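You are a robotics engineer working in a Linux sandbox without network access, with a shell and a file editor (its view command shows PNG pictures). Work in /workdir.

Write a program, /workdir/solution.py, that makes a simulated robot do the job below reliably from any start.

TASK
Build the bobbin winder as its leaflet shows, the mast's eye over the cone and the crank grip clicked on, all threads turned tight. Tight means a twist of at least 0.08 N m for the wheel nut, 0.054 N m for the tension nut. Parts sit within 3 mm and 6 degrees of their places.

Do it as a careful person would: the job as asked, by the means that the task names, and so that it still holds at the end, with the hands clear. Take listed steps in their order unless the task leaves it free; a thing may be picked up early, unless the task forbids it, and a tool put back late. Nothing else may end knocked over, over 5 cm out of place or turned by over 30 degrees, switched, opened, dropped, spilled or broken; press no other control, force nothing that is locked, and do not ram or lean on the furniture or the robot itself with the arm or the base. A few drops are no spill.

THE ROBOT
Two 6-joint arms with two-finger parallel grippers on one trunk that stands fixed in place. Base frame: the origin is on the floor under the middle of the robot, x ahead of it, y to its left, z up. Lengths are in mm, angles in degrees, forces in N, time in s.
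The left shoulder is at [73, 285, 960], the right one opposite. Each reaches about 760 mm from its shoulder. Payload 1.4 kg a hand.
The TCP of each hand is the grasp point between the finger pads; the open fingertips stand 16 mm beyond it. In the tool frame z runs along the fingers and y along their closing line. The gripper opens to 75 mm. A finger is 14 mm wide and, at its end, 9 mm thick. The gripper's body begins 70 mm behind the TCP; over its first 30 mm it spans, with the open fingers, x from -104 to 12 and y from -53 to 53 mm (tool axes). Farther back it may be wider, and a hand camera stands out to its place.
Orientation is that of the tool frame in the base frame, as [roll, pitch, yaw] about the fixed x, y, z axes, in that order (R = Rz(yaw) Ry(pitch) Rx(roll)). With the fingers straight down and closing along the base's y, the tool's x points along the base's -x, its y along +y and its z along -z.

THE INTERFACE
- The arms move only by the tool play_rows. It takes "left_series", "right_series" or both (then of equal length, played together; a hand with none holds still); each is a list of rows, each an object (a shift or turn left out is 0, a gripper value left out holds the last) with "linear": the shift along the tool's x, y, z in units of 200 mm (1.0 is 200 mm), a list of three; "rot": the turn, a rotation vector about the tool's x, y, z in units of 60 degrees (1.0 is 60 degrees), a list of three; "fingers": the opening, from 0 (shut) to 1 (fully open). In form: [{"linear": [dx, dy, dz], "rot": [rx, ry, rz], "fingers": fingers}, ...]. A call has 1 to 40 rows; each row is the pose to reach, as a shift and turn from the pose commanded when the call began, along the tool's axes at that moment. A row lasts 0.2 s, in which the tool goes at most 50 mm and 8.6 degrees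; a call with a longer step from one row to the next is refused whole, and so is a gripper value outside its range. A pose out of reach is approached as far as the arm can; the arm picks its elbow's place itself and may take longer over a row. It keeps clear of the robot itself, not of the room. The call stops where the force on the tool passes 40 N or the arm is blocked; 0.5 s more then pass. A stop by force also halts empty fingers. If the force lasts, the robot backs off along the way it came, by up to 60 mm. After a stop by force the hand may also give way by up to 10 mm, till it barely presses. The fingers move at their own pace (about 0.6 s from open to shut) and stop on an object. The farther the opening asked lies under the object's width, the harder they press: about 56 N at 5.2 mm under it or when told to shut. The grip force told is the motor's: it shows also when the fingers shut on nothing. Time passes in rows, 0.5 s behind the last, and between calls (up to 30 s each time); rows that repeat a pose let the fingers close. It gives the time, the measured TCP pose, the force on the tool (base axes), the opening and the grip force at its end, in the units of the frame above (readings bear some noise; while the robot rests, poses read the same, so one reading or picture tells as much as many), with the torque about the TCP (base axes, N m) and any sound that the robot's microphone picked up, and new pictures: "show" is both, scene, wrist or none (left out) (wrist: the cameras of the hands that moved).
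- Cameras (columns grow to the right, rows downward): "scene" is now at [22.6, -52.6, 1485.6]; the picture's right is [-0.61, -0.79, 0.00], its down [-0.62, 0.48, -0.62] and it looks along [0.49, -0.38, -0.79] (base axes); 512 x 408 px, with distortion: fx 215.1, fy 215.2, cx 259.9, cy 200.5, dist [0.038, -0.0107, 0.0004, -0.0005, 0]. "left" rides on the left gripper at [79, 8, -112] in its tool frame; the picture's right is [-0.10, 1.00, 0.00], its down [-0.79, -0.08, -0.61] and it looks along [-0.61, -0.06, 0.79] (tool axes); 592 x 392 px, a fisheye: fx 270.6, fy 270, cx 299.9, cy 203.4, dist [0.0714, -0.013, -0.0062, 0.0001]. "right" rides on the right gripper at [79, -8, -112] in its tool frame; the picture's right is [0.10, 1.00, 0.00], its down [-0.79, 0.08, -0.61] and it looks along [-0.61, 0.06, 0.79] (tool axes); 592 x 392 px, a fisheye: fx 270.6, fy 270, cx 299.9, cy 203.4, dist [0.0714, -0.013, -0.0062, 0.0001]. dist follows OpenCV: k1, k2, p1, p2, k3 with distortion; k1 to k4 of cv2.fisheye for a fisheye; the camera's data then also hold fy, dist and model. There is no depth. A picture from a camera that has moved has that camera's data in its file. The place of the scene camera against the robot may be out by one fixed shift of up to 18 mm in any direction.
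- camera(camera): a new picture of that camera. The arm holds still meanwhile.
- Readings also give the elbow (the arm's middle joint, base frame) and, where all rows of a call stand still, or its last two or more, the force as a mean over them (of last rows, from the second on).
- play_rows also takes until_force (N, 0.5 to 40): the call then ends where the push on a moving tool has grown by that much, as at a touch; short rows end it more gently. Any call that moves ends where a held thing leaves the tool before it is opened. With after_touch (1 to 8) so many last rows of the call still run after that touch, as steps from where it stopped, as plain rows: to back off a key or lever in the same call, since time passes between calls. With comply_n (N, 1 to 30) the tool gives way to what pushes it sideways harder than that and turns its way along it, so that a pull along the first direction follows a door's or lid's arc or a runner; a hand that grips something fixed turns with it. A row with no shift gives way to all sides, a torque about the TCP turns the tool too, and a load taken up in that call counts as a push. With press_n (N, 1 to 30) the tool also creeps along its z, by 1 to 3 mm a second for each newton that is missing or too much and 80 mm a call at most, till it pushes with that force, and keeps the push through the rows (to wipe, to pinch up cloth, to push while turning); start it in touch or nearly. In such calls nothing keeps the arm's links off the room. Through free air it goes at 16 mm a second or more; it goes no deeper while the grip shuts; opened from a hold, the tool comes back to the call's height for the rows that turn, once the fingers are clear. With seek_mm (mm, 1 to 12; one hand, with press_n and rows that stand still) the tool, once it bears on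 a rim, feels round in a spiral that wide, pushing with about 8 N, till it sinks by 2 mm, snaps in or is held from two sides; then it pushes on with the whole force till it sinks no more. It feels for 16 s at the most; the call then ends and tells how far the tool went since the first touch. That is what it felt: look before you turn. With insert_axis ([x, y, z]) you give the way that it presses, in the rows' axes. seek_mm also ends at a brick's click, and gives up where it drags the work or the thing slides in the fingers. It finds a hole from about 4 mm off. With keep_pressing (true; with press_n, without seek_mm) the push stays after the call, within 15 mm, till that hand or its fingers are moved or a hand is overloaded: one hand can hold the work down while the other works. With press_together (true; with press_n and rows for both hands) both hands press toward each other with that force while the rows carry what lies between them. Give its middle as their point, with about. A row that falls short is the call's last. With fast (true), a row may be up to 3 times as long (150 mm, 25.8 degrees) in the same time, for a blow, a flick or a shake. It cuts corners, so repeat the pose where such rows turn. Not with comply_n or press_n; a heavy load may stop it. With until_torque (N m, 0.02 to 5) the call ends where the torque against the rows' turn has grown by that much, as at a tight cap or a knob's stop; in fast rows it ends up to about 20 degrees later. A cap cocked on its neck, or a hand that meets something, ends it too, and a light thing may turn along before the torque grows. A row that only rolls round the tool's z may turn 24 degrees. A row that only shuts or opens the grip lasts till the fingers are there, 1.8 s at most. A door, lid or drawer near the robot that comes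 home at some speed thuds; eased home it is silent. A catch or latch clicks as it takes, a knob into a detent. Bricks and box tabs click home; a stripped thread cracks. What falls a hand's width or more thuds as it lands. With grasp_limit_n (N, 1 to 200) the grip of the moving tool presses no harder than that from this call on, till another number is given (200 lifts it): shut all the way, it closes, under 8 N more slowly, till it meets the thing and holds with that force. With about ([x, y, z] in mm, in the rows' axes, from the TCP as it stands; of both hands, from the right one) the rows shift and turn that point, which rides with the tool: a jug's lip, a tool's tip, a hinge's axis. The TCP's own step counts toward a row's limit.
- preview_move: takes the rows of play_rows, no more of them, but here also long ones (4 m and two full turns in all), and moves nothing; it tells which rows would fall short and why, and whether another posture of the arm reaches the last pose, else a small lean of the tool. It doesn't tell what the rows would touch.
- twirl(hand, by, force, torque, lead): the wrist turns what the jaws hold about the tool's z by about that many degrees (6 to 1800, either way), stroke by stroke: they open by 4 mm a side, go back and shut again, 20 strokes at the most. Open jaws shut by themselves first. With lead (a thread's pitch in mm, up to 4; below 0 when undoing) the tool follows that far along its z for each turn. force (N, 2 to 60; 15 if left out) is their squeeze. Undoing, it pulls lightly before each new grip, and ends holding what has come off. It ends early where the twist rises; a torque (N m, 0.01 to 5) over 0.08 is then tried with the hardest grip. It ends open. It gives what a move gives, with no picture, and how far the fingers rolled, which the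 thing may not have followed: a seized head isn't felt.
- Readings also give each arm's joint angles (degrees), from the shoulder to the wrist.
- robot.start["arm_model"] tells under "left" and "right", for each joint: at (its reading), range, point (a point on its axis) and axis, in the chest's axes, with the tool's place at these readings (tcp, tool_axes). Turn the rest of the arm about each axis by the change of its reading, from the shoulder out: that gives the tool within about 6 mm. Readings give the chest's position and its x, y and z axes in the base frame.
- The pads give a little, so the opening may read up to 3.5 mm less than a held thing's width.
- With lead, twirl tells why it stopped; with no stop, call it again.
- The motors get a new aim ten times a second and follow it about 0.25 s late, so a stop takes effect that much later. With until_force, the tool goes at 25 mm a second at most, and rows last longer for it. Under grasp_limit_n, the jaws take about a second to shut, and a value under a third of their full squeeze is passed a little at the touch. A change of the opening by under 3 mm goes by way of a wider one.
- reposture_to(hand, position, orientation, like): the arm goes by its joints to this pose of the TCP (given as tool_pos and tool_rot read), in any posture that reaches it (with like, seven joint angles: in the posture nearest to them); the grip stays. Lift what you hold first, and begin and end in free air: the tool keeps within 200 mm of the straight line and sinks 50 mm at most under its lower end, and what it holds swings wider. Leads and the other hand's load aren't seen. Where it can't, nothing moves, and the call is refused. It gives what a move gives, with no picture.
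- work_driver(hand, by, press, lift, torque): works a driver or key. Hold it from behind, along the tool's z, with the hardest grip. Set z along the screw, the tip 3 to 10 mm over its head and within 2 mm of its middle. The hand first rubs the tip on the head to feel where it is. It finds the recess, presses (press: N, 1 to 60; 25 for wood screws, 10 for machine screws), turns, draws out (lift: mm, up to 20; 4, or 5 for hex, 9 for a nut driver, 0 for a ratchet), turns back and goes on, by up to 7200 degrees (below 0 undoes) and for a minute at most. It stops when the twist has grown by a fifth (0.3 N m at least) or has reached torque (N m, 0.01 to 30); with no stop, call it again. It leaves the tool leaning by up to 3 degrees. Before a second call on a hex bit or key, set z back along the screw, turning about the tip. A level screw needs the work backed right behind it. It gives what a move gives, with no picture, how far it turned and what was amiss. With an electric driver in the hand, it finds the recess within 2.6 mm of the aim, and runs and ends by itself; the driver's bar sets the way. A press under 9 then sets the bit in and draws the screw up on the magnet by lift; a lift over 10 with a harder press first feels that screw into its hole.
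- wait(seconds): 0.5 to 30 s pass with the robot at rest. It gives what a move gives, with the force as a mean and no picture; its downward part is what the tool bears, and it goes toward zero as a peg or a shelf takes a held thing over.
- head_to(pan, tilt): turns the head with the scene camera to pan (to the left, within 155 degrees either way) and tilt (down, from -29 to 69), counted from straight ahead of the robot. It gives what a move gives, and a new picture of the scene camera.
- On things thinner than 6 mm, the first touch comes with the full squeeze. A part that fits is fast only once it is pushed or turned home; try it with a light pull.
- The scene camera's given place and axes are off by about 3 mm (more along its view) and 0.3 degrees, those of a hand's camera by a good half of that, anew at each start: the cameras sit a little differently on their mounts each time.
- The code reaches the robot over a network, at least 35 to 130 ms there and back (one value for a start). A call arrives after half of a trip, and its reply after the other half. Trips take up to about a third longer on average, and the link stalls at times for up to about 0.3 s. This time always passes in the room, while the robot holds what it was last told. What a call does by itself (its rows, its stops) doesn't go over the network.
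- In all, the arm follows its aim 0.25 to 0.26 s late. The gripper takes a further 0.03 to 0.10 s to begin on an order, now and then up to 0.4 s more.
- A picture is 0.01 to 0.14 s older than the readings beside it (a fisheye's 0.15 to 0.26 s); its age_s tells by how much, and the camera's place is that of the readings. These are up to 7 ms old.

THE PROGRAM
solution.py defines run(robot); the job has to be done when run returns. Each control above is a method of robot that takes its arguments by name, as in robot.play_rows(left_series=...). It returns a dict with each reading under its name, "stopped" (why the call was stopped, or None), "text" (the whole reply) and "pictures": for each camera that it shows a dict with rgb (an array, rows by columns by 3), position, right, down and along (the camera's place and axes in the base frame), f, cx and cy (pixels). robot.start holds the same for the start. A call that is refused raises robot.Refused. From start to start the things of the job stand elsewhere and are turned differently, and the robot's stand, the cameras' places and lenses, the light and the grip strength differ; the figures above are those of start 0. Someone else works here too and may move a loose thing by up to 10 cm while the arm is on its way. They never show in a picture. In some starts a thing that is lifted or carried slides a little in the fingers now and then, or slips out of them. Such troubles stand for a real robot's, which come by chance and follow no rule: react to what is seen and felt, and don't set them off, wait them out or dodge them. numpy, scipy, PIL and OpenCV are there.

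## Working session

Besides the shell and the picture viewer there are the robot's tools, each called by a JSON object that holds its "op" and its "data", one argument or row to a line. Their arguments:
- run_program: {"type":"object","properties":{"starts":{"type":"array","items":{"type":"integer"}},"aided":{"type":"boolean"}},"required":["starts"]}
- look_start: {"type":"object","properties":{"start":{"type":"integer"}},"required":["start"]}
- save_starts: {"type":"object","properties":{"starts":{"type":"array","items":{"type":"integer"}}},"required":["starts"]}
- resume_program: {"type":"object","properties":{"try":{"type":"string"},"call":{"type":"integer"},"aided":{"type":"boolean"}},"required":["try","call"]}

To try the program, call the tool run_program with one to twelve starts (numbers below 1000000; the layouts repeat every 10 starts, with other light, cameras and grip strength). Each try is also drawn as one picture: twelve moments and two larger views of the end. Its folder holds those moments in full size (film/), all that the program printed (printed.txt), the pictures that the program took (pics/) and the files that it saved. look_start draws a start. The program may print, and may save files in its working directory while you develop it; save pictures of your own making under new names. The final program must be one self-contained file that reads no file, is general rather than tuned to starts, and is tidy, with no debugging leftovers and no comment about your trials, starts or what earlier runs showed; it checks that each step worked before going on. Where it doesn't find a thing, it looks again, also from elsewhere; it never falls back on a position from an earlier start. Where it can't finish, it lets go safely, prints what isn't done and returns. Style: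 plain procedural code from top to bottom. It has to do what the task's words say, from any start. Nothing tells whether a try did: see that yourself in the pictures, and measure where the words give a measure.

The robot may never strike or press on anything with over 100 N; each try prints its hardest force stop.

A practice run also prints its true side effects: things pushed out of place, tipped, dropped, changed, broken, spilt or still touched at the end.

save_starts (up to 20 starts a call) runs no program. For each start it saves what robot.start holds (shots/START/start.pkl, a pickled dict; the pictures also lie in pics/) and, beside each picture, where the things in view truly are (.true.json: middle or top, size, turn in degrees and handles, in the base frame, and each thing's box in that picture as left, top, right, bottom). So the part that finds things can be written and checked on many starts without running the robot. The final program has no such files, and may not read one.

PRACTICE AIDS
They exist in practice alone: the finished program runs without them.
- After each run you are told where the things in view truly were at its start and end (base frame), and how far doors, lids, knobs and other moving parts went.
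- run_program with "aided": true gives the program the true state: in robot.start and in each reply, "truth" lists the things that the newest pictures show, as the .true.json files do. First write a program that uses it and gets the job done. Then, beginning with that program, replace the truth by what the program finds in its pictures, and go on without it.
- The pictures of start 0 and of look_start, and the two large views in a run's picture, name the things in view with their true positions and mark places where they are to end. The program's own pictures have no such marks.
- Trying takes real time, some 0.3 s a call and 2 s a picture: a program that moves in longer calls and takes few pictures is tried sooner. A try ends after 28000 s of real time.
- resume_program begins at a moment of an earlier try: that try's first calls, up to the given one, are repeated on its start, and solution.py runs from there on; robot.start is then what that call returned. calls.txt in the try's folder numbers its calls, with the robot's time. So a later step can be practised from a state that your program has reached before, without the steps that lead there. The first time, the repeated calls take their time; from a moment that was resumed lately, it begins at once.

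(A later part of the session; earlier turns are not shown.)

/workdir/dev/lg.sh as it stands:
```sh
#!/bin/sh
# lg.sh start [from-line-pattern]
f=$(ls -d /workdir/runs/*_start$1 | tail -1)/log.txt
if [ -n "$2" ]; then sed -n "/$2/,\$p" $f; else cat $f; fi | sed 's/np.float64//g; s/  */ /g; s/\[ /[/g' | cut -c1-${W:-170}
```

```bash
cd /workdir && dev/lg.sh 23
```

```text
[155 246] 12 [52. 0. 56.5 0. 64. ] M [-0.11, 0.02, 0.02] F [-0.4 1.2 -1.3] 13.6 lag [0.1 0.2 -0.5 0.6 -0.1 -0.6] []
[158 251] 12 [52. 0. 56.5 0. -16. ] M [0.08, -0.01, 0.0] F [0.8 -0.1 1.8] 14.2 lag [0.1 0. -0.1 0.3 0.2 -0.4] []
[166 268] 12 [52. 0. 56.5 0. -97. ] M [0.02, -0.03, 0.05] F [-2.1 -1.4 0.6] 8.2 lag [0.1 -0. -0.2 0.3 -0.2 -0.6] []
[169 274] 12 [52. 0. 56.5 0. -178. ] M [-0.06, -0.06, 0.07] F [1.6 -0.9 0.7] 7.7 lag [0.2 -0.4 0.4 -0.1 -0.1 -0.7] []
[178 293] 12 [52. 0. 55.5 0. 103. ] M [0.02, 0.03, 0.04] F [1. 0.7 0.8] 14.7 lag [0.2 -0.1 0.3 -0.2 -0.2 -0.2] []
[181 298] 12 [52. 0. 55.5 0. 23. ] M [0.03, -0.02, 0.06] F [0.6 1.2 1.7] 14.8 lag [0.2 -0. -0. 0.1 -0.1 -0.3] []
[189 316] 12 [52. 0. 55.5 0. -55. ] M [-0.01, 0.0, 0.02] F [-0.3 -0.2 -1.3] 9.2 lag [0. 0.1 -0.6 0.8 0. -0.2] []
[192 321] 12 [52. 0. 55.5 0. -134. ] M [0.04, 0.02, 0.02] F [0.1 -0.7 1.5] 10.3 lag [0.1 -0.4 0.1 0.2 0.1 -0.2] []
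[201 340] 12 [52. 0. 54.5 0. 147. ] M [0.07, 0.02, 0.06] F [-0.3 -1. -0.8] 14.8 lag [0. 0.1 -0.4 0.5 0. -0.4] []
[204 346] 12 [52. 0. 54.5 0. 67. ] M [0.02, 0.0, 0.03] F [0.7 0.6 1. ] 14.2 lag [0.1 -0.2 0.1 0. 0.1 -0.2] []
[212 363] 12 [52. 0. 54.5 0. -10. ] M [0.06, 0.05, 0.01] F [0.9 -1. -0.4] 14.4 lag [0.1 0.1 -0.5 0.5 -0.2 -0.4] []
[215 369] 12 [52. 0. 54.5 0. -89. ] M [0.08, -0.1, 0.02] F [1.4 -0.7 0.3] 14.3 lag [0.1 -0.4 0.4 -0.3 -0.1 -0.3] []
[224 388] 12 [52. 0. 54.5 0. -169. ] M [-0.01, -0.02, 0.04] F [0.3 -0.1 0.5] 14.5 lag [0.1 0.1 -0.3 0.2 -0.1 -0.2] []
[227 393] 12 [52. 0. 53.5 0. 112. ] M [0.04, 0.04, 0.07] F [0.3 -0.4 1.9] 14.6 lag [0. -0. 0. -0.1 0.2 -0.2] []
[235 411] 12 [52. 0. 53.5 0. 36. ] M [-0.07, -0.03, 0.01] F [-0.4 0.2 0.6] 9.5 lag [0.1 0.1 -0.5 0.6 -0.1 -0.4] []
[238 416] 12 [52. 0. 53.5 0. -44. ] M [-0.01, 0.05, 0.02] F [-0.1 -1.2 2. ] 9.2 lag [0. -0.2 0.2 -0.1 0.2 -0.1] []
[246 433] 12 [52. 0. 53.5 0. -123. ] M [0.04, 0.01, 0.03] F [-1. 0. -1.] 14.5 lag [0.2 0.3 -0.6 0.5 -0.2 -0.3] []
[249 439] 12 [52. 0. 52.5 0. 157. ] M [0.04, -0.06, 0.05] F [0.1 -0.6 -0.2] 14.0 lag [0.3 -0.1 0.1 -0.1 -0.3 -0.4] []
[258 458] 12 [52. 0. 52.5 0. 81. ] M [-0.01, -0.02, 0.04] F [0.2 0.3 0.5] 12.8 lag [0.1 0.3 -0.6 0.6 -0.1 -0.5] []
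[261 463] 12 [52. 0. 52.5 0. 1. ] M [0.03, 0.06, 0.04] F [0.4 -0.3 1. ] 13.5 lag [0.1 -0.1 0.1 -0. 0.2 -0.2] []
[270 483] 20 [52. 0. 52.5 0. -79. ] M [0.11, 0.0, 0.04] F [-0.4 -0.7 -0.5] 16.5 lag [0.1 -0.2 0.1 0.1 -0. -0.4] []
[273 488] 20 [52. 0. 52.5 0. -159. ] M [0.05, -0.09, 0.07] F [1.2 -0.2 0.6] 15.9 lag [0. -0.2 0. 0.2 0.3 -0.5] []
[281 505] 30 [52. 0. 51.5 0. 125. ] M [0.11, 0.14, 0.03] F [-0.4 0. -0.5] 27.1 lag [0.1 0.2 -0.4 0.3 0. -0.2] []
[284 510] 30 [52. 0. 51.5 0. 69. ] M [-0.01, 0.09, 0.28] F [0.2 -0.8 -0.3] 33.1 lag [-0. -0.1 0.1 0. -0.3 -1.9] []
[293 529] 45 [52. 0. 51.5 0. 69. ] M [0.0, 0.05, 0.12] F [-0.8 0.3 -0.6] 39.6 lag [-0. -0. 0.1 1.4 -0.1 -0.6] []
[294 532] ['stopped in row 7 (right hand): the held thing left the tool; the commanded pose is now the measured one']
[296 534] 45 [52. 0. 51.5 0. 74. ] M [-0.01, -0.01, -0.01] F [0.1 -1.4 -0.8] 45.1 lag [-0.1 -0.2 0.3 0.3 -0.4 -0.4] []
[305 553] 56 [52. 0. 51.5 0. 75. ] M [0.0, -0.06, 0.05] F [2.7 4. 0.2] 44.4 lag [-0.3 0.3 -0.3 3.1 -2.2 0.8] []
[308 559] 56 [52. 0. 51.5 0. 75. ] M [0.05, -0.02, -0.05] F [3.7 1.8 1.2] 44.5 lag [0.6 -0.2 -0. 3.5 -1.4 1.5] []
[310 561] END cpu 3.4
```

```bash
cd /workdir && ls -la . src dev out runs && wc -l src/*.py dev/*.py && cat src/a_geometry.py src/b_kit.py
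```

```text
.:
total 100
drwxr-xr-x 10 agent agent  4096 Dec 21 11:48 .
drwxr-xr-x 22 root  root   4096 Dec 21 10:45 ..
drwxr-xr-x  2 agent agent  4096 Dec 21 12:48 __pycache__
drwxr-xr-x  3 agent agent  4096 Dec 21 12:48 dev
drwxr-xr-x  2 agent agent  4096 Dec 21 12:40 out
drwxr-xr-x  2 agent agent  4096 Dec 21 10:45 pics
drwxr-xr-x 24 agent agent  4096 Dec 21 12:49 runs
drwxr-xr-x 12 agent agent  4096 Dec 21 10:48 shots
-rw-r--r--  1 agent agent 58577 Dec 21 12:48 solution.py
drwxr-xr-x  2 agent agent  4096 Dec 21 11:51 src
drwxr-xr-x  3 agent agent  4096 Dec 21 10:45 start0

dev:
total 196
drwxr-xr-x  3 agent agent 4096 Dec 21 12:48 .
drwxr-xr-x 10 agent agent 4096 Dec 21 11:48 ..
drwxr-xr-x  2 agent agent 4096 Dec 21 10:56 __pycache__
-rw-r--r--  1 agent agent 1448 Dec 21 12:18 aid.py
-rw-r--r--  1 agent agent 1497 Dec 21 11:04 base0.py
-rw-r--r--  1 agent agent  938 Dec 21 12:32 bias.py
-rwxr-xr-x  1 agent agent  257 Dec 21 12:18 build.sh
-rw-r--r--  1 agent agent 2196 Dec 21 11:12 cal1.py
-rw-r--r--  1 agent agent 1192 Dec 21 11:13 cal2.py
-rw-r--r--  1 agent agent 1430 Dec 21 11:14 cal3.py
-rw-r--r--  1 agent agent 1873 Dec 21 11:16 cal4.py
-rw-r--r--  1 agent agent 4782 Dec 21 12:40 common.py
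-rw-r--r--  1 agent agent 1068 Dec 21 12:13 crops.py
-rw-r--r--  1 agent agent 1368 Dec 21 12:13 dimbase.py
-rw-r--r--  1 agent agent 4373 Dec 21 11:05 dimfit.py
-rw-r--r--  1 agent agent 3151 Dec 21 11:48 exp1.py
-rw-r--r--  1 agent agent  916 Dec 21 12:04 exp2.py
-rw-r--r--  1 agent agent 1460 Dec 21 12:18 exp3.py
-rw-r--r--  1 agent agent 2122 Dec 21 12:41 exp4.py
-rw-r--r--  1 agent agent 1095 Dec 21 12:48 exp5.py
-rw-r--r--  1 agent agent 1153 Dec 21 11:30 fing.py
-rw-r--r--  1 agent agent 2927 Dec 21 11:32 fing2.py
-rw-r--r--  1 agent agent  813 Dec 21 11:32 fing3.py
-rw-r--r--  1 agent agent  996 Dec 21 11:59 fits.py
-rw-r--r--  1 agent agent 2982 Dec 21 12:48 hook.py
-rw-r--r--  1 agent agent  752 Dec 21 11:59 joints.py
-rw-r--r--  1 agent agent 1502 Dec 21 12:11 jplot.py
-rw-r--r--  1 agent agent 1197 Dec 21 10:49 kin.py
-rw-r--r--  1 agent agent 1251 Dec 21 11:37 lag.py
-rw-r--r--  1 agent agent  732 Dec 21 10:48 layouts.py
-rw-r--r--  1 agent agent  770 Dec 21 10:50 leaf.py
-rwxr-xr-x  1 agent agent  222 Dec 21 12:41 lg.sh
-rw-r--r--  1 agent agent 2873 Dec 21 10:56 lib0.py
-rw-r--r--  1 agent agent  901 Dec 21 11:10 maps.py
-rw-r--r--  1 agent agent 1342 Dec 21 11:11 masts.py
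-rw-r--r--  1 agent agent  927 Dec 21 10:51 mont.py
-rw-r--r--  1 agent agent 3364 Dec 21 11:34 parts0.py
-rw-r--r--  1 agent agent  978 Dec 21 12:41 put.py
-rw-r--r--  1 agent agent 1484 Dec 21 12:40 reach.py
-rw-r--r--  1 agent agent 1196 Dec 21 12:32 resid.py
-rw-r--r--  1 agent agent 2007 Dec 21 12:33 resid2.py
-rw-r--r--  1 agent agent 1063 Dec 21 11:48 room0.py
-rw-r--r--  1 agent agent  762 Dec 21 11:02 show5.py
-rw-r--r--  1 agent agent  491 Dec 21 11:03 show5b.py
-rw-r--r--  1 agent agent  480 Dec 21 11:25 showtag.py
-rw-r--r--  1 agent agent 5874 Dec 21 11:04 vis.py

out:
total 16968
drwxr-xr-x  2 agent agent    4096 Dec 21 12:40 .
drwxr-xr-x 10 agent agent    4096 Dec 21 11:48 ..
-rw-r--r--  1 agent agent 1085808 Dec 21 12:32 a.png
-rw-r--r--  1 agent agent 2628545 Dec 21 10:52 b.png
-rw-r--r--  1 agent agent  252809 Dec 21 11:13 cal1.pkl
-rw-r--r--  1 agent agent  284020 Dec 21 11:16 cal3.pkl
-rw-r--r--  1 agent agent 2558125 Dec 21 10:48 lay0.png
-rw-r--r--  1 agent agent 2428611 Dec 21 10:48 lay1.png
-rw-r--r--  1 agent agent 1269801 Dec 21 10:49 lay2.png
-rw-r--r--  1 agent agent 3778227 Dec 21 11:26 maps.png
-rw-r--r--  1 agent agent   50884 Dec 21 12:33 resid.pkl
-rw-r--r--  1 agent agent 1274420 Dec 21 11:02 side.png
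-rw-r--r--  1 agent agent 1700292 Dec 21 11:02 top.png
-rw-r--r--  1 agent agent   27612 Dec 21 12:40 truths.pkl

runs:
total 96
drwxr-xr-x 24 agent agent 4096 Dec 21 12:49 .
drwxr-xr-x 10 agent agent 4096 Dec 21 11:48 ..
drwxr-xr-x  3 agent agent 4096 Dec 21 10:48 002_start1
drwxr-xr-x  4 agent agent 4096 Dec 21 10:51 003_start0
drwxr-xr-x  4 agent agent 4096 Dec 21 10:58 004_start0
drwxr-xr-x  4 agent agent 4096 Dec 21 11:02 005_start0
drwxr-xr-x  4 agent agent 4096 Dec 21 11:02 005_start10
drwxr-xr-x  4 agent agent 4096 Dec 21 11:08 006_start20
drwxr-xr-x  4 agent agent 4096 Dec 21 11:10 006_start21
drwxr-xr-x  4 agent agent 4096 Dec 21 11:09 006_start22
drwxr-xr-x  4 agent agent 4096 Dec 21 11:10 006_start23
drwxr-xr-x  4 agent agent 4096 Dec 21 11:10 006_start24
drwxr-xr-x  4 agent agent 4096 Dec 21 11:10 006_start25
drwxr-xr-x  4 agent agent 4096 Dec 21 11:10 006_start26
drwxr-xr-x  4 agent agent 4096 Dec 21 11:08 006_start27
drwxr-xr-x  4 agent agent 4096 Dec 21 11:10 006_start28
drwxr-xr-x  4 agent agent 4096 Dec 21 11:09 006_start29
drwxr-xr-x  4 agent agent 4096 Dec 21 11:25 007_start3
drwxr-xr-x  4 agent agent 4096 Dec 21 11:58 009_start23
drwxr-xr-x  4 agent agent 4096 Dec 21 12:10 010_start20
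drwxr-xr-x  4 agent agent 4096 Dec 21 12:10 010_start23
drwxr-xr-x  4 agent agent 4096 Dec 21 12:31 011_start23
drwxr-xr-x  4 agent agent 4096 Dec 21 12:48 012_start23
drwxr-xr-x  4 agent agent 4096 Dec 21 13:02 013_start23

src:
total 68
drwxr-xr-x  2 agent agent  4096 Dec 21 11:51 .
drwxr-xr-x 10 agent agent  4096 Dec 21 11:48 ..
-rw-r--r--  1 agent agent  3235 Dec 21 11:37 a_geometry.py
-rw-r--r--  1 agent agent  2554 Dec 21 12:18 b_kit.py
-rw-r--r--  1 agent agent 15926 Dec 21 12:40 c_arm.py
-rw-r--r--  1 agent agent 15789 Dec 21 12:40 d_see.py
-rw-r--r--  1 agent agent 10156 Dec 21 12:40 e_room.py
-rw-r--r--  1 agent agent  5392 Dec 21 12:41 g_handle.py
    97 src/a_geometry.py
    53 src/b_kit.py
   348 src/c_arm.py
   308 src/d_see.py
   203 src/e_room.py
   113 src/g_handle.py
    17 dev/aid.py
    19 dev/base0.py
    12 dev/bias.py
    33 dev/cal1.py
    21 dev/cal2.py
    29 dev/cal3.py
    28 dev/cal4.py
    62 dev/common.py
    15 dev/crops.py
    16 dev/dimbase.py
    63 dev/dimfit.py
    41 dev/exp1.py
    17 dev/exp2.py
    17 dev/exp3.py
    27 dev/exp4.py
    16 dev/exp5.py
    20 dev/fing.py
    47 dev/fing2.py
     9 dev/fing3.py
    19 dev/fits.py
    49 dev/hook.py
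    12 dev/joints.py
    23 dev/jplot.py
    25 dev/kin.py
    22 dev/lag.py
    15 dev/layouts.py
    13 dev/leaf.py
    56 dev/lib0.py
    15 dev/maps.py
    22 dev/masts.py
    18 dev/mont.py
    40 dev/parts0.py
    10 dev/put.py
    22 dev/reach.py
    19 dev/resid.py
    23 dev/resid2.py
    15 dev/room0.py
    15 dev/show5.py
    11 dev/show5b.py
     8 dev/showtag.py
    94 dev/vis.py
  2177 total
"""Builds the bobbin winder in the order of its leaflet.

The head camera finds the bench and the winder's base. The hand cameras find the parts by fitting
their outlines, and the same fits calibrate the soft arms. Lengths are in mm; poses are 4 x 4
matrices in the robot's base frame.
"""
from types import SimpleNamespace as Record

import cv2
import numpy as np
from numpy.linalg import inv, norm
from scipy.spatial.transform import Rotation

HANDS = ("left", "right")
TABLE = 740.0
UP = np.array([0.0, 0.0, 1.0])

job = Record()      # all that is known about the robot, the room and the parts during a run


# ------------------------------------------------------------------ geometry

def unit(v):
    return v / np.maximum(norm(v, axis=-1, keepdims=True), 1e-9)


def pose(rotation=np.eye(3), place=(0, 0, 0)):
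    rotation, place = np.asarray(rotation, float), np.asarray(place, float)
    T = np.zeros(np.broadcast_shapes(rotation.shape[:-2], place.shape[:-1]) + (4, 4))
    T[..., :3, :3], T[..., :3, 3], T[..., 3, 3] = rotation, place, 1
    return T


def shift(x, y, z):
    return pose(place=np.stack(np.broadcast_arrays(x, y, z), -1))


def turn(axis, degrees):
    """The pose of a turn about the x, y or z axis."""
    angle = np.radians(degrees)
    i, j = {"x": (1, 2), "y": (2, 0), "z": (0, 1)}[axis]
    T = np.tile(np.eye(4), np.shape(angle) + (1, 1))
    T[..., i, i] = T[..., j, j] = np.cos(angle)
    T[..., j, i], T[..., i, j] = np.sin(angle), -np.sin(angle)
    return T


def motion(step):
    """The pose of six numbers: a rotation vector in degrees and a shift."""
    step = np.asarray(step, float)
    return pose(Rotation.from_rotvec(step[..., :3], degrees=True).as_matrix(), step[..., 3:])


def step_of(T):
    """The six numbers of a pose; the inverse of motion."""
    return np.concatenate([Rotation.from_matrix(T[..., :3, :3]).as_rotvec(degrees=True), T[..., :3, 3]], -1)


def apply(T, points):
    return np.asarray(points, float) @ np.swapaxes(T[..., :3, :3], -1, -2) + (
        T[..., None, :3, 3] if T.ndim > 2 else T[:3, 3])


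def heading(v):
    return np.degrees(np.arctan2(v[..., 1], v[..., 0]))


def lean(T):
    """The angle between a pose's z axis and the vertical."""
    return np.degrees(np.arccos(np.clip(T[..., 2, 2], -1, 1)))


def wrap(degrees):
    return (degrees + 180) % 360 - 180


def aligned(a, b):
    """The shortest turn that takes direction a to direction b."""
    axis = np.cross(unit(a), unit(b))
    return motion(np.r_[unit(axis) * np.degrees(np.arctan2(norm(axis), unit(a) @ unit(b))), 0, 0, 0])


def solid(profile, bore=0.0, at=np.eye(4), half=(0, 0)):
    """A turned body from (radius, height) pairs; with half, a slab with corners of that radius."""
    profile = np.array(profile, float)
    return Record(r=profile[:, 0], z=profile[:, 1], bore=bore, T=at, half=np.array(half, float))


def box(low, high):
    middle, half = np.add(low, high) / 2, np.subtract(high, low) / 2
    return solid([(0.1, low[2]), (0.1, high[2])], at=shift(middle[0], middle[1], 0), half=half[:2])


def bar(start, end, radius):
    along = np.subtract(end, start, dtype=float)
    return solid([(radius, 0), (radius, norm(along))], at=shift(*start) @ aligned(UP, along))


# ------------------------------------------------------------------ the kit

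FELT = 2.4      # the table's cover hides this much of what stands on it

# Places on the winder's base, in its own frame.
PLATE = 20.0
AXLE, PIN, POST, HOLE, SOCKET = (52.0, 0.0), (108.2, 0.0), (-25.0, -25.0), (-95.0, -5.0), (-40.0, 33.0)
AXLE_TOP, PIN_TOP, POST_TOP, COLLAR_TOP, SOCKET_TOP = 57.0, 33.0, 64.2, 31.8, 30.0
CRANK = 30.0


def ring(radius, height, bore):
    return [solid([(radius, 0), (radius, height)], bore)]


SHAPES = {
    "base": [solid([(12.4, FELT), (12.4, PLATE)], half=(117.6, 37.6)),
             solid([(4.65, PLATE - 0.02), (4.65, PLATE + 0.02)], 4.6, shift(*HOLE, 0)),
             solid([(8, PLATE), (8, COLLAR_TOP), (2.8, COLLAR_TOP), (2.8, POST_TOP - 0.6), (2.2, POST_TOP)], at=shift(*POST, 0)),
             solid([(4, PLATE), (4, 51), (3, 51), (3, AXLE_TOP - 0.6), (2.4, AXLE_TOP)], at=shift(*AXLE, 0)),
             solid([(2.9, PLATE), (2.9, PIN_TOP)], at=shift(*PIN, 0)),
             solid([(2, PLATE), (2, SOCKET_TOP)], at=shift(*SOCKET, 0), half=(6.7, 6.7)),
             solid([(0.2, SOCKET_TOP - 0.02), (0.2, SOCKET_TOP + 0.02)], 0.1, shift(*SOCKET, 0), half=(4.4, 4.4))],
    "washer": ring(11, 5, 3.9),
    "wheel": [solid([(42, 0), (42, 10), (13, 10), (13, 26)], 3.9)],
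    "wheel nut": ring(11, 11, 3.2),
    "crank grip": [solid([(6, 0), (6, 12), (8.4, 21.5), (8.4, 29.7), (5.1, 34)])],
    "spindle": [solid([(12.5, 0), (12.5, 2), (9, 2), (9, 23), (2.9, 23), (2.9, 37)])],
    "tyre": ring(13.5, 9, 9.5),
    "bobbin": [solid([(10, 0), (10, 1.2), (4.6, 1.2), (4.6, 10.8), (10, 10.8), (10, 12)], 3.0)],
    "disc": [solid([(6, 0), (13, 2), (13, 3.3), (6, 5)], 2.9)],
    "spring": ring(5.3, 16, 4.2),
    "tension nut": ring(9, 10, 3.0),
    "rod": [solid([(3, 0), (3, 85)])],
    "seat": [solid([(23, 0), (23, 2.5), (11.3, 2.5), (9.5, 28)], 3.1)],
    "cone": [solid([(18.5, 0), (18.5, 5), (19.8, 5), (12.4, 89), (11.7, 89), (11.7, 95)], 7.5)],
    "mast": [box((-4, -4, 0), (4, 4, 40)), bar((0, 0, 40), (0, 0, 155), 2.5), bar((0, 0, 155), (-51, -34.6, 155), 2.5),
             solid([(7.5, 153), (7.5, 157)], 4.0, shift(-56, -38, 0))],
}


def placed(shape, T):
    return [Record(**{**vars(s), "T": T @ s.T}) for s in shape]



def above_felt(shape, T):
    """The shape without the foot that the table's cover hides."""
    hidden = TABLE + FELT - T[2, 3]
    if hidden <= 0 or lean(T) > 10:
        return shape
    return [Record(**{**vars(s), "z": np.maximum(s.z, min(hidden, FELT))}) for s in shape if s.z[-1] > FELT]
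```

```bash
cd /workdir && cat src/c_arm.py
```

```text
# ------------------------------------------------------------------ the arms

# Joints, in degrees: azimuth, shoulder, elbow, wrist pitch, wrist yaw and roll.
JOINT_LOW = np.array([-120, -80, 30, -85, -83, -113.0])
JOINT_HIGH = np.array([120, 110, 170, 85, 83, 113.0])
UPPER_ARM, FOREARM, FOREARM_CRANK, WRIST = 264.0, 252.24, 13.76, 74.0
FLANGE_TO_TCP = shift(-44, 0, -166.3) @ turn("y", 180)
SAG = np.array([0, 0.25, -0.14, 0.3, 1.1, 0])       # degrees per 100 mm of the hand's lever

# An arm's faults: offsets of its six joints, the turn and shift of its camera, the lean of its foot.
USUAL_FAULT = np.array([0, -1.7, 1.5, -1.4, 0, 0, 0, 0, 0, 0, 0, 0, 0, 0])
FAULT_SPREAD = np.array([0.9, 1.2, 0.9, 1.5, 1.8, 2.2, 0.25, 0.25, 0.25, 1.6, 1.6, 2.2, 0.8, 1.0])
AS_READ = np.zeros(14)


def other(hand):
    return HANDS[hand == "left"]


def shoulder(hand):
    return np.array([60.0, 300.0 if hand == "left" else -300.0, 960.0])


def root(hand, fault):
    fault = job.arms[hand].fault if fault is None else fault
    return shift(*shoulder(hand)) @ turn("x", fault[..., 12]) @ turn("y", fault[..., 13])


def links(hand, q, fault=None):
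    """The frames of the six joints and, last, of the tool."""
    q = np.moveaxis(np.asarray(q, float), -1, 0)
    frames = [root(hand, fault) @ turn("z", q[0])]
    for offset, axis, angle in (((20, 0, 0), "y", q[1]), ((0, 0, UPPER_ARM), "y", q[2] - 90),
                                ((245, 0, 60), "y", q[3] - 90), ((0, 0, -WRIST), "x", q[4]), ((0, 0, 0), "z", q[5])):
        frames.append(frames[-1] @ shift(*offset) @ turn(axis, angle))
    return frames + [frames[-1] @ FLANGE_TO_TCP]


def tool_at(hand, q, fault=None):
    return links(hand, q, fault)[-1]


def joints_for(hand, T, fault=None):
    """The angles of the links that put the tool at T; NaN where it is too far."""
    flange = inv(root(hand, fault)) @ T @ inv(FLANGE_TO_TCP)
    centre = flange[..., :3, 3]
    azimuth = heading(centre)
    M = turn("z", -azimuth) @ flange
    pitch = np.arctan2(M[..., 0, 2], M[..., 2, 2])
    out = np.hypot(centre[..., 0], centre[..., 1]) + WRIST * np.sin(pitch) - 20
    high = centre[..., 2] + WRIST * np.cos(pitch)
    with np.errstate(invalid="ignore"):
        bend = np.arccos((out ** 2 + high ** 2 - UPPER_ARM ** 2 - FOREARM ** 2) / (2 * UPPER_ARM * FOREARM))
    upper = np.degrees(np.arctan2(out, high) - np.arctan2(FOREARM * np.sin(bend), UPPER_ARM + FOREARM * np.cos(bend)))
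    elbow = np.degrees(bend) + FOREARM_CRANK
    return np.stack([azimuth, upper, elbow, np.degrees(pitch) - upper - elbow + 180,
                     -np.degrees(np.arcsin(np.clip(M[..., 1, 2], -1, 1))), heading(M[..., 1, 1::-1])], -1)


def jacobian(hand, q, point):
    """How far a point of the tool moves for one degree of each joint (6 x 3)."""
    frames = links(hand, q)
    place = (frames[-1] @ np.r_[point, 1])[..., :3]
    return np.radians(np.stack([np.cross(F[..., :3, axis], place - F[..., :3, 3])
                                for F, axis in zip(frames, (2, 1, 1, 1, 0, 2))], -2))


def levers(hand, q):
    """The lever of the hand's weight about each joint, in units of 100 mm."""
    return -np.degrees(jacobian(hand, q, (-44, 0, -130))[..., 2]) / 100


def bend(hand, q, play=0.0, fault=None):
    """How far the links truly lie from the joint readings."""
    fault = job.arms[hand].fault if fault is None else fault
    return fault[..., :6] + SAG * levers(hand, q) + np.r_[play, 0, 0, 0, 0, 0]


def tool(hand):
    """Where the tool truly is."""
    arm = job.arms[hand]
    return tool_at(hand, arm.q + bend(hand, arm.q, arm.play))


def room_in_joints(q):
    """Degrees to the nearest joint limit; negative where the pose is out of reach."""
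    return np.nan_to_num(np.minimum(q - JOINT_LOW, JOINT_HIGH - q).min(-1), nan=-99)


def pointing(yaw, tilt):
    """The tool's orientation with the fingers down, tilted forward toward the direction yaw."""
    return turn("z", yaw) @ turn("y", 180 - np.asarray(tilt))


# ------------------------------------------------------------------ keeping clear

# Balls that fill the hand: x, y, z and radius in the tool frame; a finger's y counts from its pad.
FINGER_BALLS = np.array([(x, r, z, r) for z, r, xs in (
    (11.5, 4.5, (2.5, -2.5)), (3, 4.5, (2.5, -5, -12)), (-7, 4.5, (2.5, -6, -14, -20)), (-18, 5, (2, -8, -18, -26)),
    (-32, 8, (0, -12, -24, -34)), (-48, 12, (-3, -20, -38)), (-64, 13, (-4, -25, -45, -62))) for x in xs])
HAND_BALLS = np.array([(x, y, -86, 18) for x in (-89, -61, -33, -4) for y in (-38, -13, 13, 38)]
                      + [(-44, 0, -122, 48), (-44, 0, -166, 45), (25, 0, -130, 12), (55, 0, -126, 14), (87, 0, -120, 26)])


def part_balls(shape):
    balls = []
    for s in shape:
        z = np.linspace(s.z[0], s.z[-1], int((s.z[-1] - s.z[0]) / 8) + 2)
        r = np.interp(z, s.z, s.r) + s.half.max()
        for height, radius in zip(z, r):
            angles = np.radians(np.arange(0, 360, 30 if radius > 15 else 90 if radius > 6 else 360))
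            ball = min(radius, 6)
            rim = (radius - ball) * np.column_stack([np.cos(angles), np.sin(angles), 0 * angles]) + height * UP
            balls.append(np.column_stack([apply(s.T, rim), np.full(len(rim), ball)]))
    return np.vstack(balls)


def hand_balls(width, load=None):
    """The balls of a hand at this opening, with a load (shape, pose in the hand) if given."""
    finger = FINGER_BALLS + [0, width / 2, 0, 0]
    balls = [finger, finger * [1, -1, 1, 1], HAND_BALLS]
    return np.vstack(balls + ([part_balls(placed(*load))] if load else []))


def arm_balls(hand, q, in_hand):
    """Middles (pose, ball, 3) and radii of the balls that fill an arm at these true joints."""
    frames = links(hand, q)
    elbow, wrist = frames[2][..., None, :3, 3], frames[3][..., None, :3, 3]
    forearm = elbow + np.linspace(0, 1, 6)[:, None] * (wrist - elbow)
    motor = apply(frames[3], [(50, 0, -WRIST)])
    return (np.concatenate([apply(frames[-1], in_hand[:, :3]), forearm, motor], -2),
            np.r_[in_hand[:, 3], np.full(6, 55), 48])


def load_of(hand):
    part = job.arms[hand].holds
    return (part.shape, part.in_hand) if part else None


def obstacles(hand=None, skip=()):
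    """Rounded slabs (inverse pose, half sides, corner radius, half height, padding) that a hand has to avoid."""
    shapes = [(s, pad) for s, pad in job.room]
    for thing in job.things:
        if thing.T is not None and not any(thing is t for t in list(skip) + [arm.holds for arm in job.arms.values()]):
            shapes += [(s, 0.0) for s in placed(thing.shape, thing.T)]
    slabs = [(inv(s.T @ shift(0, 0, (s.z[i] + s.z[i + 1]) / 2)), s.half, max(s.r[i:i + 2]), (s.z[i + 1] - s.z[i]) / 2, pad)
             for s, pad in shapes for i in range(len(s.z) - 1) if s.z[i + 1] - s.z[i] > 0.5]
    if hand:
        arm = job.arms[other(hand)]
        middles, radii = arm_balls(other(hand), joints_for(other(hand), tool(other(hand))),
                                   hand_balls(arm.width, None if any(arm.holds is t for t in skip) else load_of(other(hand))))
        slabs += [(shift(*-m), np.zeros(2), 0, 0, r + (12 if r > 15 else 3)) for m, r in zip(middles, radii)]
    return slabs


def clearance(middles, radii, slabs, enough=40.0):
    """For each pose and each slab, the least gap between the pose's balls and that slab, up to enough."""
    flat, count = middles.reshape(-1, 3), len(radii)
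    gaps, radii = np.full((len(slabs), len(flat) // count), enough), np.resize(radii, len(flat))
    low, high = (flat - radii[:, None]).min(0) - enough, (flat + radii[:, None]).max(0) + enough
    for least, (back, half, corner, tall, pad) in zip(gaps, slabs):
        centre = -back[:3, 3] @ back[:3, :3]
        extent = abs(back[:3, :3].T) @ np.r_[half + corner, tall] + pad
        if np.any(centre - extent > high) or np.any(centre + extent < low):
            continue
        near = np.flatnonzero(abs(flat[:, 2] - centre[2]) < extent[2] + radii + enough)
        local = abs(apply(back, flat[near]))
        side = local[:, :2] - half
        out = np.hypot(*np.maximum(side, 0).T) + np.minimum(np.maximum(*side.T), 0) - corner
        over = local[:, 2] - tall
        gap = np.hypot(np.maximum(out, 0), np.maximum(over, 0)) + np.minimum(np.maximum(out, over), 0)
        np.minimum.at(least, near // count, gap - pad - radii[near])
    return gaps.T.reshape(middles.shape[:-2] + (len(slabs),))


def gaps_at(hand, tools, width, slabs, load=None):
    """The arm's gaps to the slabs at each of these tool poses; -99 where it can't reach."""
    q = joints_for(hand, tools)
    reached = room_in_joints(q) > 0
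    gaps = np.full(reached.shape + (len(slabs),), -99.0)
    if reached.any():
        gaps[reached] = clearance(*arm_balls(hand, q[reached], hand_balls(width, load)), slabs)
    return gaps


def find_path(hand, goal, width):
    """True joints from here to goal, through as few free points as it takes, or None."""
    start, slabs = joints_for(hand, tool(hand)), obstacles(hand)
    balls = hand_balls(max(width, job.arms[hand].width), load_of(hand))
    ends, radii = arm_balls(hand, np.array([start, goal]), balls)
    end_gaps = clearance(ends, radii, slabs)

    def free(a, b):
        middles, _ = arm_balls(hand, np.linspace(a, b, int(abs(b - a).max() / 1.5) + 2), balls)
        away = norm(middles[:, None, 0] - ends[:, 0], axis=-1)[..., None]
        return np.all(clearance(middles, radii, slabs) > np.minimum((end_gaps + 0.12 * away).min(1) - 2, 22))

    if free(start, goal):
        return [start, goal]
    rng = np.random.default_rng(0)
    for count in (1, 2):
        share = np.sort(rng.uniform(0, 1, (150, count, 1)), 1)
        scatter = rng.uniform(0.3, 1.6, (150, 1, 1)) * rng.normal([0, -12, 3, 0, 0, 0], [7, 10, 12, 14, 7, 12], (150, count, 6))
        ways = np.clip(start + share * (goal - start) + scatter, JOINT_LOW, JOINT_HIGH)
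        ways = ways[clearance(*arm_balls(hand, ways, balls), slabs).min((1, 2)) > 22]
        paths = sorted(([start, *way, goal] for way in ways), key=lambda p: norm(np.diff(p, axis=0), axis=1).sum())
        for path in paths[:50]:
            if all(free(a, b) for a, b in zip(path, path[1:])):
                return path
    return None


# ------------------------------------------------------------------ moving

FRICTION = np.array([0.12, 0.25, 0.22, 0.22, 0.27, 0.26])      # degrees by which a joint trails its aim
BACKLASH = 0.11
SWERVE = np.array([0.45, 0, 0, 0, -0.9, 0.8])


class Trouble(Exception):
    """A step did not go as planned."""


def note_readings(reply):
    for hand, arm in job.arms.items():
        T = pose(Rotation.from_euler("xyz", reply[hand + "_tool_rot"], degrees=True).as_matrix(), reply[hand + "_tool_pos"])
        q = joints_for(hand, T, AS_READ)
        if arm.q is not None:
            arm.play = np.clip(arm.play - (q - arm.q)[0], -BACKLASH, BACKLASH)
        arm.q, arm.width, arm.force = q, reply[hand + "_grip_width"], np.array(reply[hand + "_wrist_force"])
        if arm.aim is None or reply.get("stopped"):
            arm.aim, arm.goal, arm.lead = T, tool(hand), np.zeros(6)
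    return reply


def call(control, **arguments):
    return note_readings(getattr(job.robot, control)(**arguments))


def play(hand, aims, width=None, **options):
    """Plays one row for each set of joint aims; steps that are too long for a row are split."""
    arm, poses = job.arms[hand], []
    for T in tool_at(hand, np.array(aims), AS_READ):
        last = poses[-1] if poses else arm.aim
        step = step_of(inv(last) @ T)
        count = int(max(norm(step[:3]) / 8, norm(step[3:]) / 46)) + 1
        poses += [last @ motion(step * (i + 1) / count) for i in range(count)]
    for first in range(0, len(poses), 40):
        steps = step_of(inv(arm.aim) @ np.array(poses[first:first + 40]))
        rows = [{"linear": (s[3:] / 200).tolist(), "rot": (s[:3] / 60).tolist()} for s in steps]
        if width is not None:
            for row in rows:
                row["fingers"] = float(np.clip(width / 75, 0, 1))
        arm.aim = poses[first:first + 40][-1]
        reply = call("play_rows", **{hand + "_series": rows}, **options)
        if reply["stopped"]:
            break
    return reply


def follow(hand, true, width=None):
    """Leads the links through these angles in free air, ahead of their friction, and learns from the miss."""
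    arm = job.arms[hand]
    readings = true - bend(hand, true - bend(hand, true))
    way = np.clip((readings[-1] - np.vstack([[arm.q] * 3, readings])[-4]) / 0.12, -1, 1)
    slack = np.r_[BACKLASH * way[0], 0, 0, 0, 0, 0]
    lead = arm.droop + FRICTION * way + slack
    share = np.minimum(np.arange(1, len(readings) + 1) / min(len(readings), 3), 1)[:, None]
    aims = readings + arm.lead + share * (lead - arm.lead)
    reply = play(hand, [*aims, aims[-1]], width)
    if reply["stopped"]:
        raise Trouble(f"the {hand} arm was stopped: {reply['stopped']}")
    arm.goal, arm.lead = tool_at(hand, true[-1]), lead
    arm.droop = np.clip(arm.droop + 0.6 * (readings[-1] + slack - arm.q), -1.2, 1.2)


def line(hand, start, end, step):
    """Joints along the straight way between two tool poses, about step mm apart."""
    turning, moving = step_of(inv(start) @ end)[:3], end[:3, 3] - start[:3, 3]
    count = int(max(norm(moving) / step, norm(turning) / (0.25 * step + 1))) + 1
    share = np.arange(1, count + 1)[:, None] / count
    true = joints_for(hand, pose(place=share * moving) @ start @ motion(share * np.r_[turning, 0, 0, 0]))
    if not np.all(room_in_joints(true) > -4):
        raise Trouble(f"the {hand} arm can't reach that far")
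    return true


def slide(hand, T, step=12.0, width=None):
    follow(hand, line(hand, tool(hand), T, step), width)


def arrive(hand, T, within=1.0, tries=3, rise=6.0, width=None):
    """Comes down to T, each time the same way, so that the joints' friction repeats and is learnt."""
    for _ in range(tries):
        above = shift(0, 0, rise) @ T
        up, down = line(hand, tool(hand), above, 8), line(hand, above, T, rise / 2.5)
        follow(hand, np.vstack([up[:-1], [up[-1] + SWERVE] * 2, down + SWERVE * np.linspace(0.6, 0, len(down))[:, None]]), width)
        if norm(tool(hand)[:3, 3] - T[:3, 3]) < within:
            return


def press(hand, T, step=2.5, width=None, **options):
    """Goes on from the last goal to T, whatever the tool meets; the soft arm presses about 0.55 N per mm."""
    arm = job.arms[hand]
    true = line(hand, arm.goal, T, step)
    aims = true - bend(hand, true - bend(hand, true)) + arm.lead
    arm.goal = T
    return play(hand, [*aims, aims[-1]], width, **options)


def relax(hand):
    """Stops pressing."""
    arm = job.arms[hand]
    arm.lead = arm.droop
    press(hand, tool(hand), 8)


def travel(hand, T, width=None):
    """Takes the tool to T on a free way."""
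    goal = joints_for(hand, T)
    path = find_path(hand, goal, width or 0) if room_in_joints(goal) > -3 else None
    if path is None:
        raise Trouble(f"no free way for the {hand} arm")
    rows = []
    for a, b in zip(path, path[1:]):
        tools = tool_at(hand, np.linspace(a, b, 9))
        steps = step_of(inv(tools[:-1]) @ tools[1:])
        count = int(max(norm(steps[:, :3], axis=1).sum() / 5.5, norm(steps[:, 3:], axis=1).sum() / 26)) + 2
        share = np.arange(1, count + 1) / count
        rows.append(a + (share - 0.09 * np.sin(2 * np.pi * share))[:, None] * (b - a))
    follow(hand, np.vstack(rows), width)


def grip(hand, width, force=200.0):
    """Sets the opening; the arm holds still."""
    rows = [{"fingers": float(np.clip(width / 75, 0, 1))}] * 2
    return call("play_rows", **{hand + "_series": rows}, grasp_limit_n=float(force))


def parking(hand):
    return shift(*shoulder(hand) + [130, 0, 50]) @ pointing(0, 0)


def park(hand):
    if norm(tool(hand)[:3, 3] - parking(hand)[:3, 3]) > 25:
        travel(hand, parking(hand))
```

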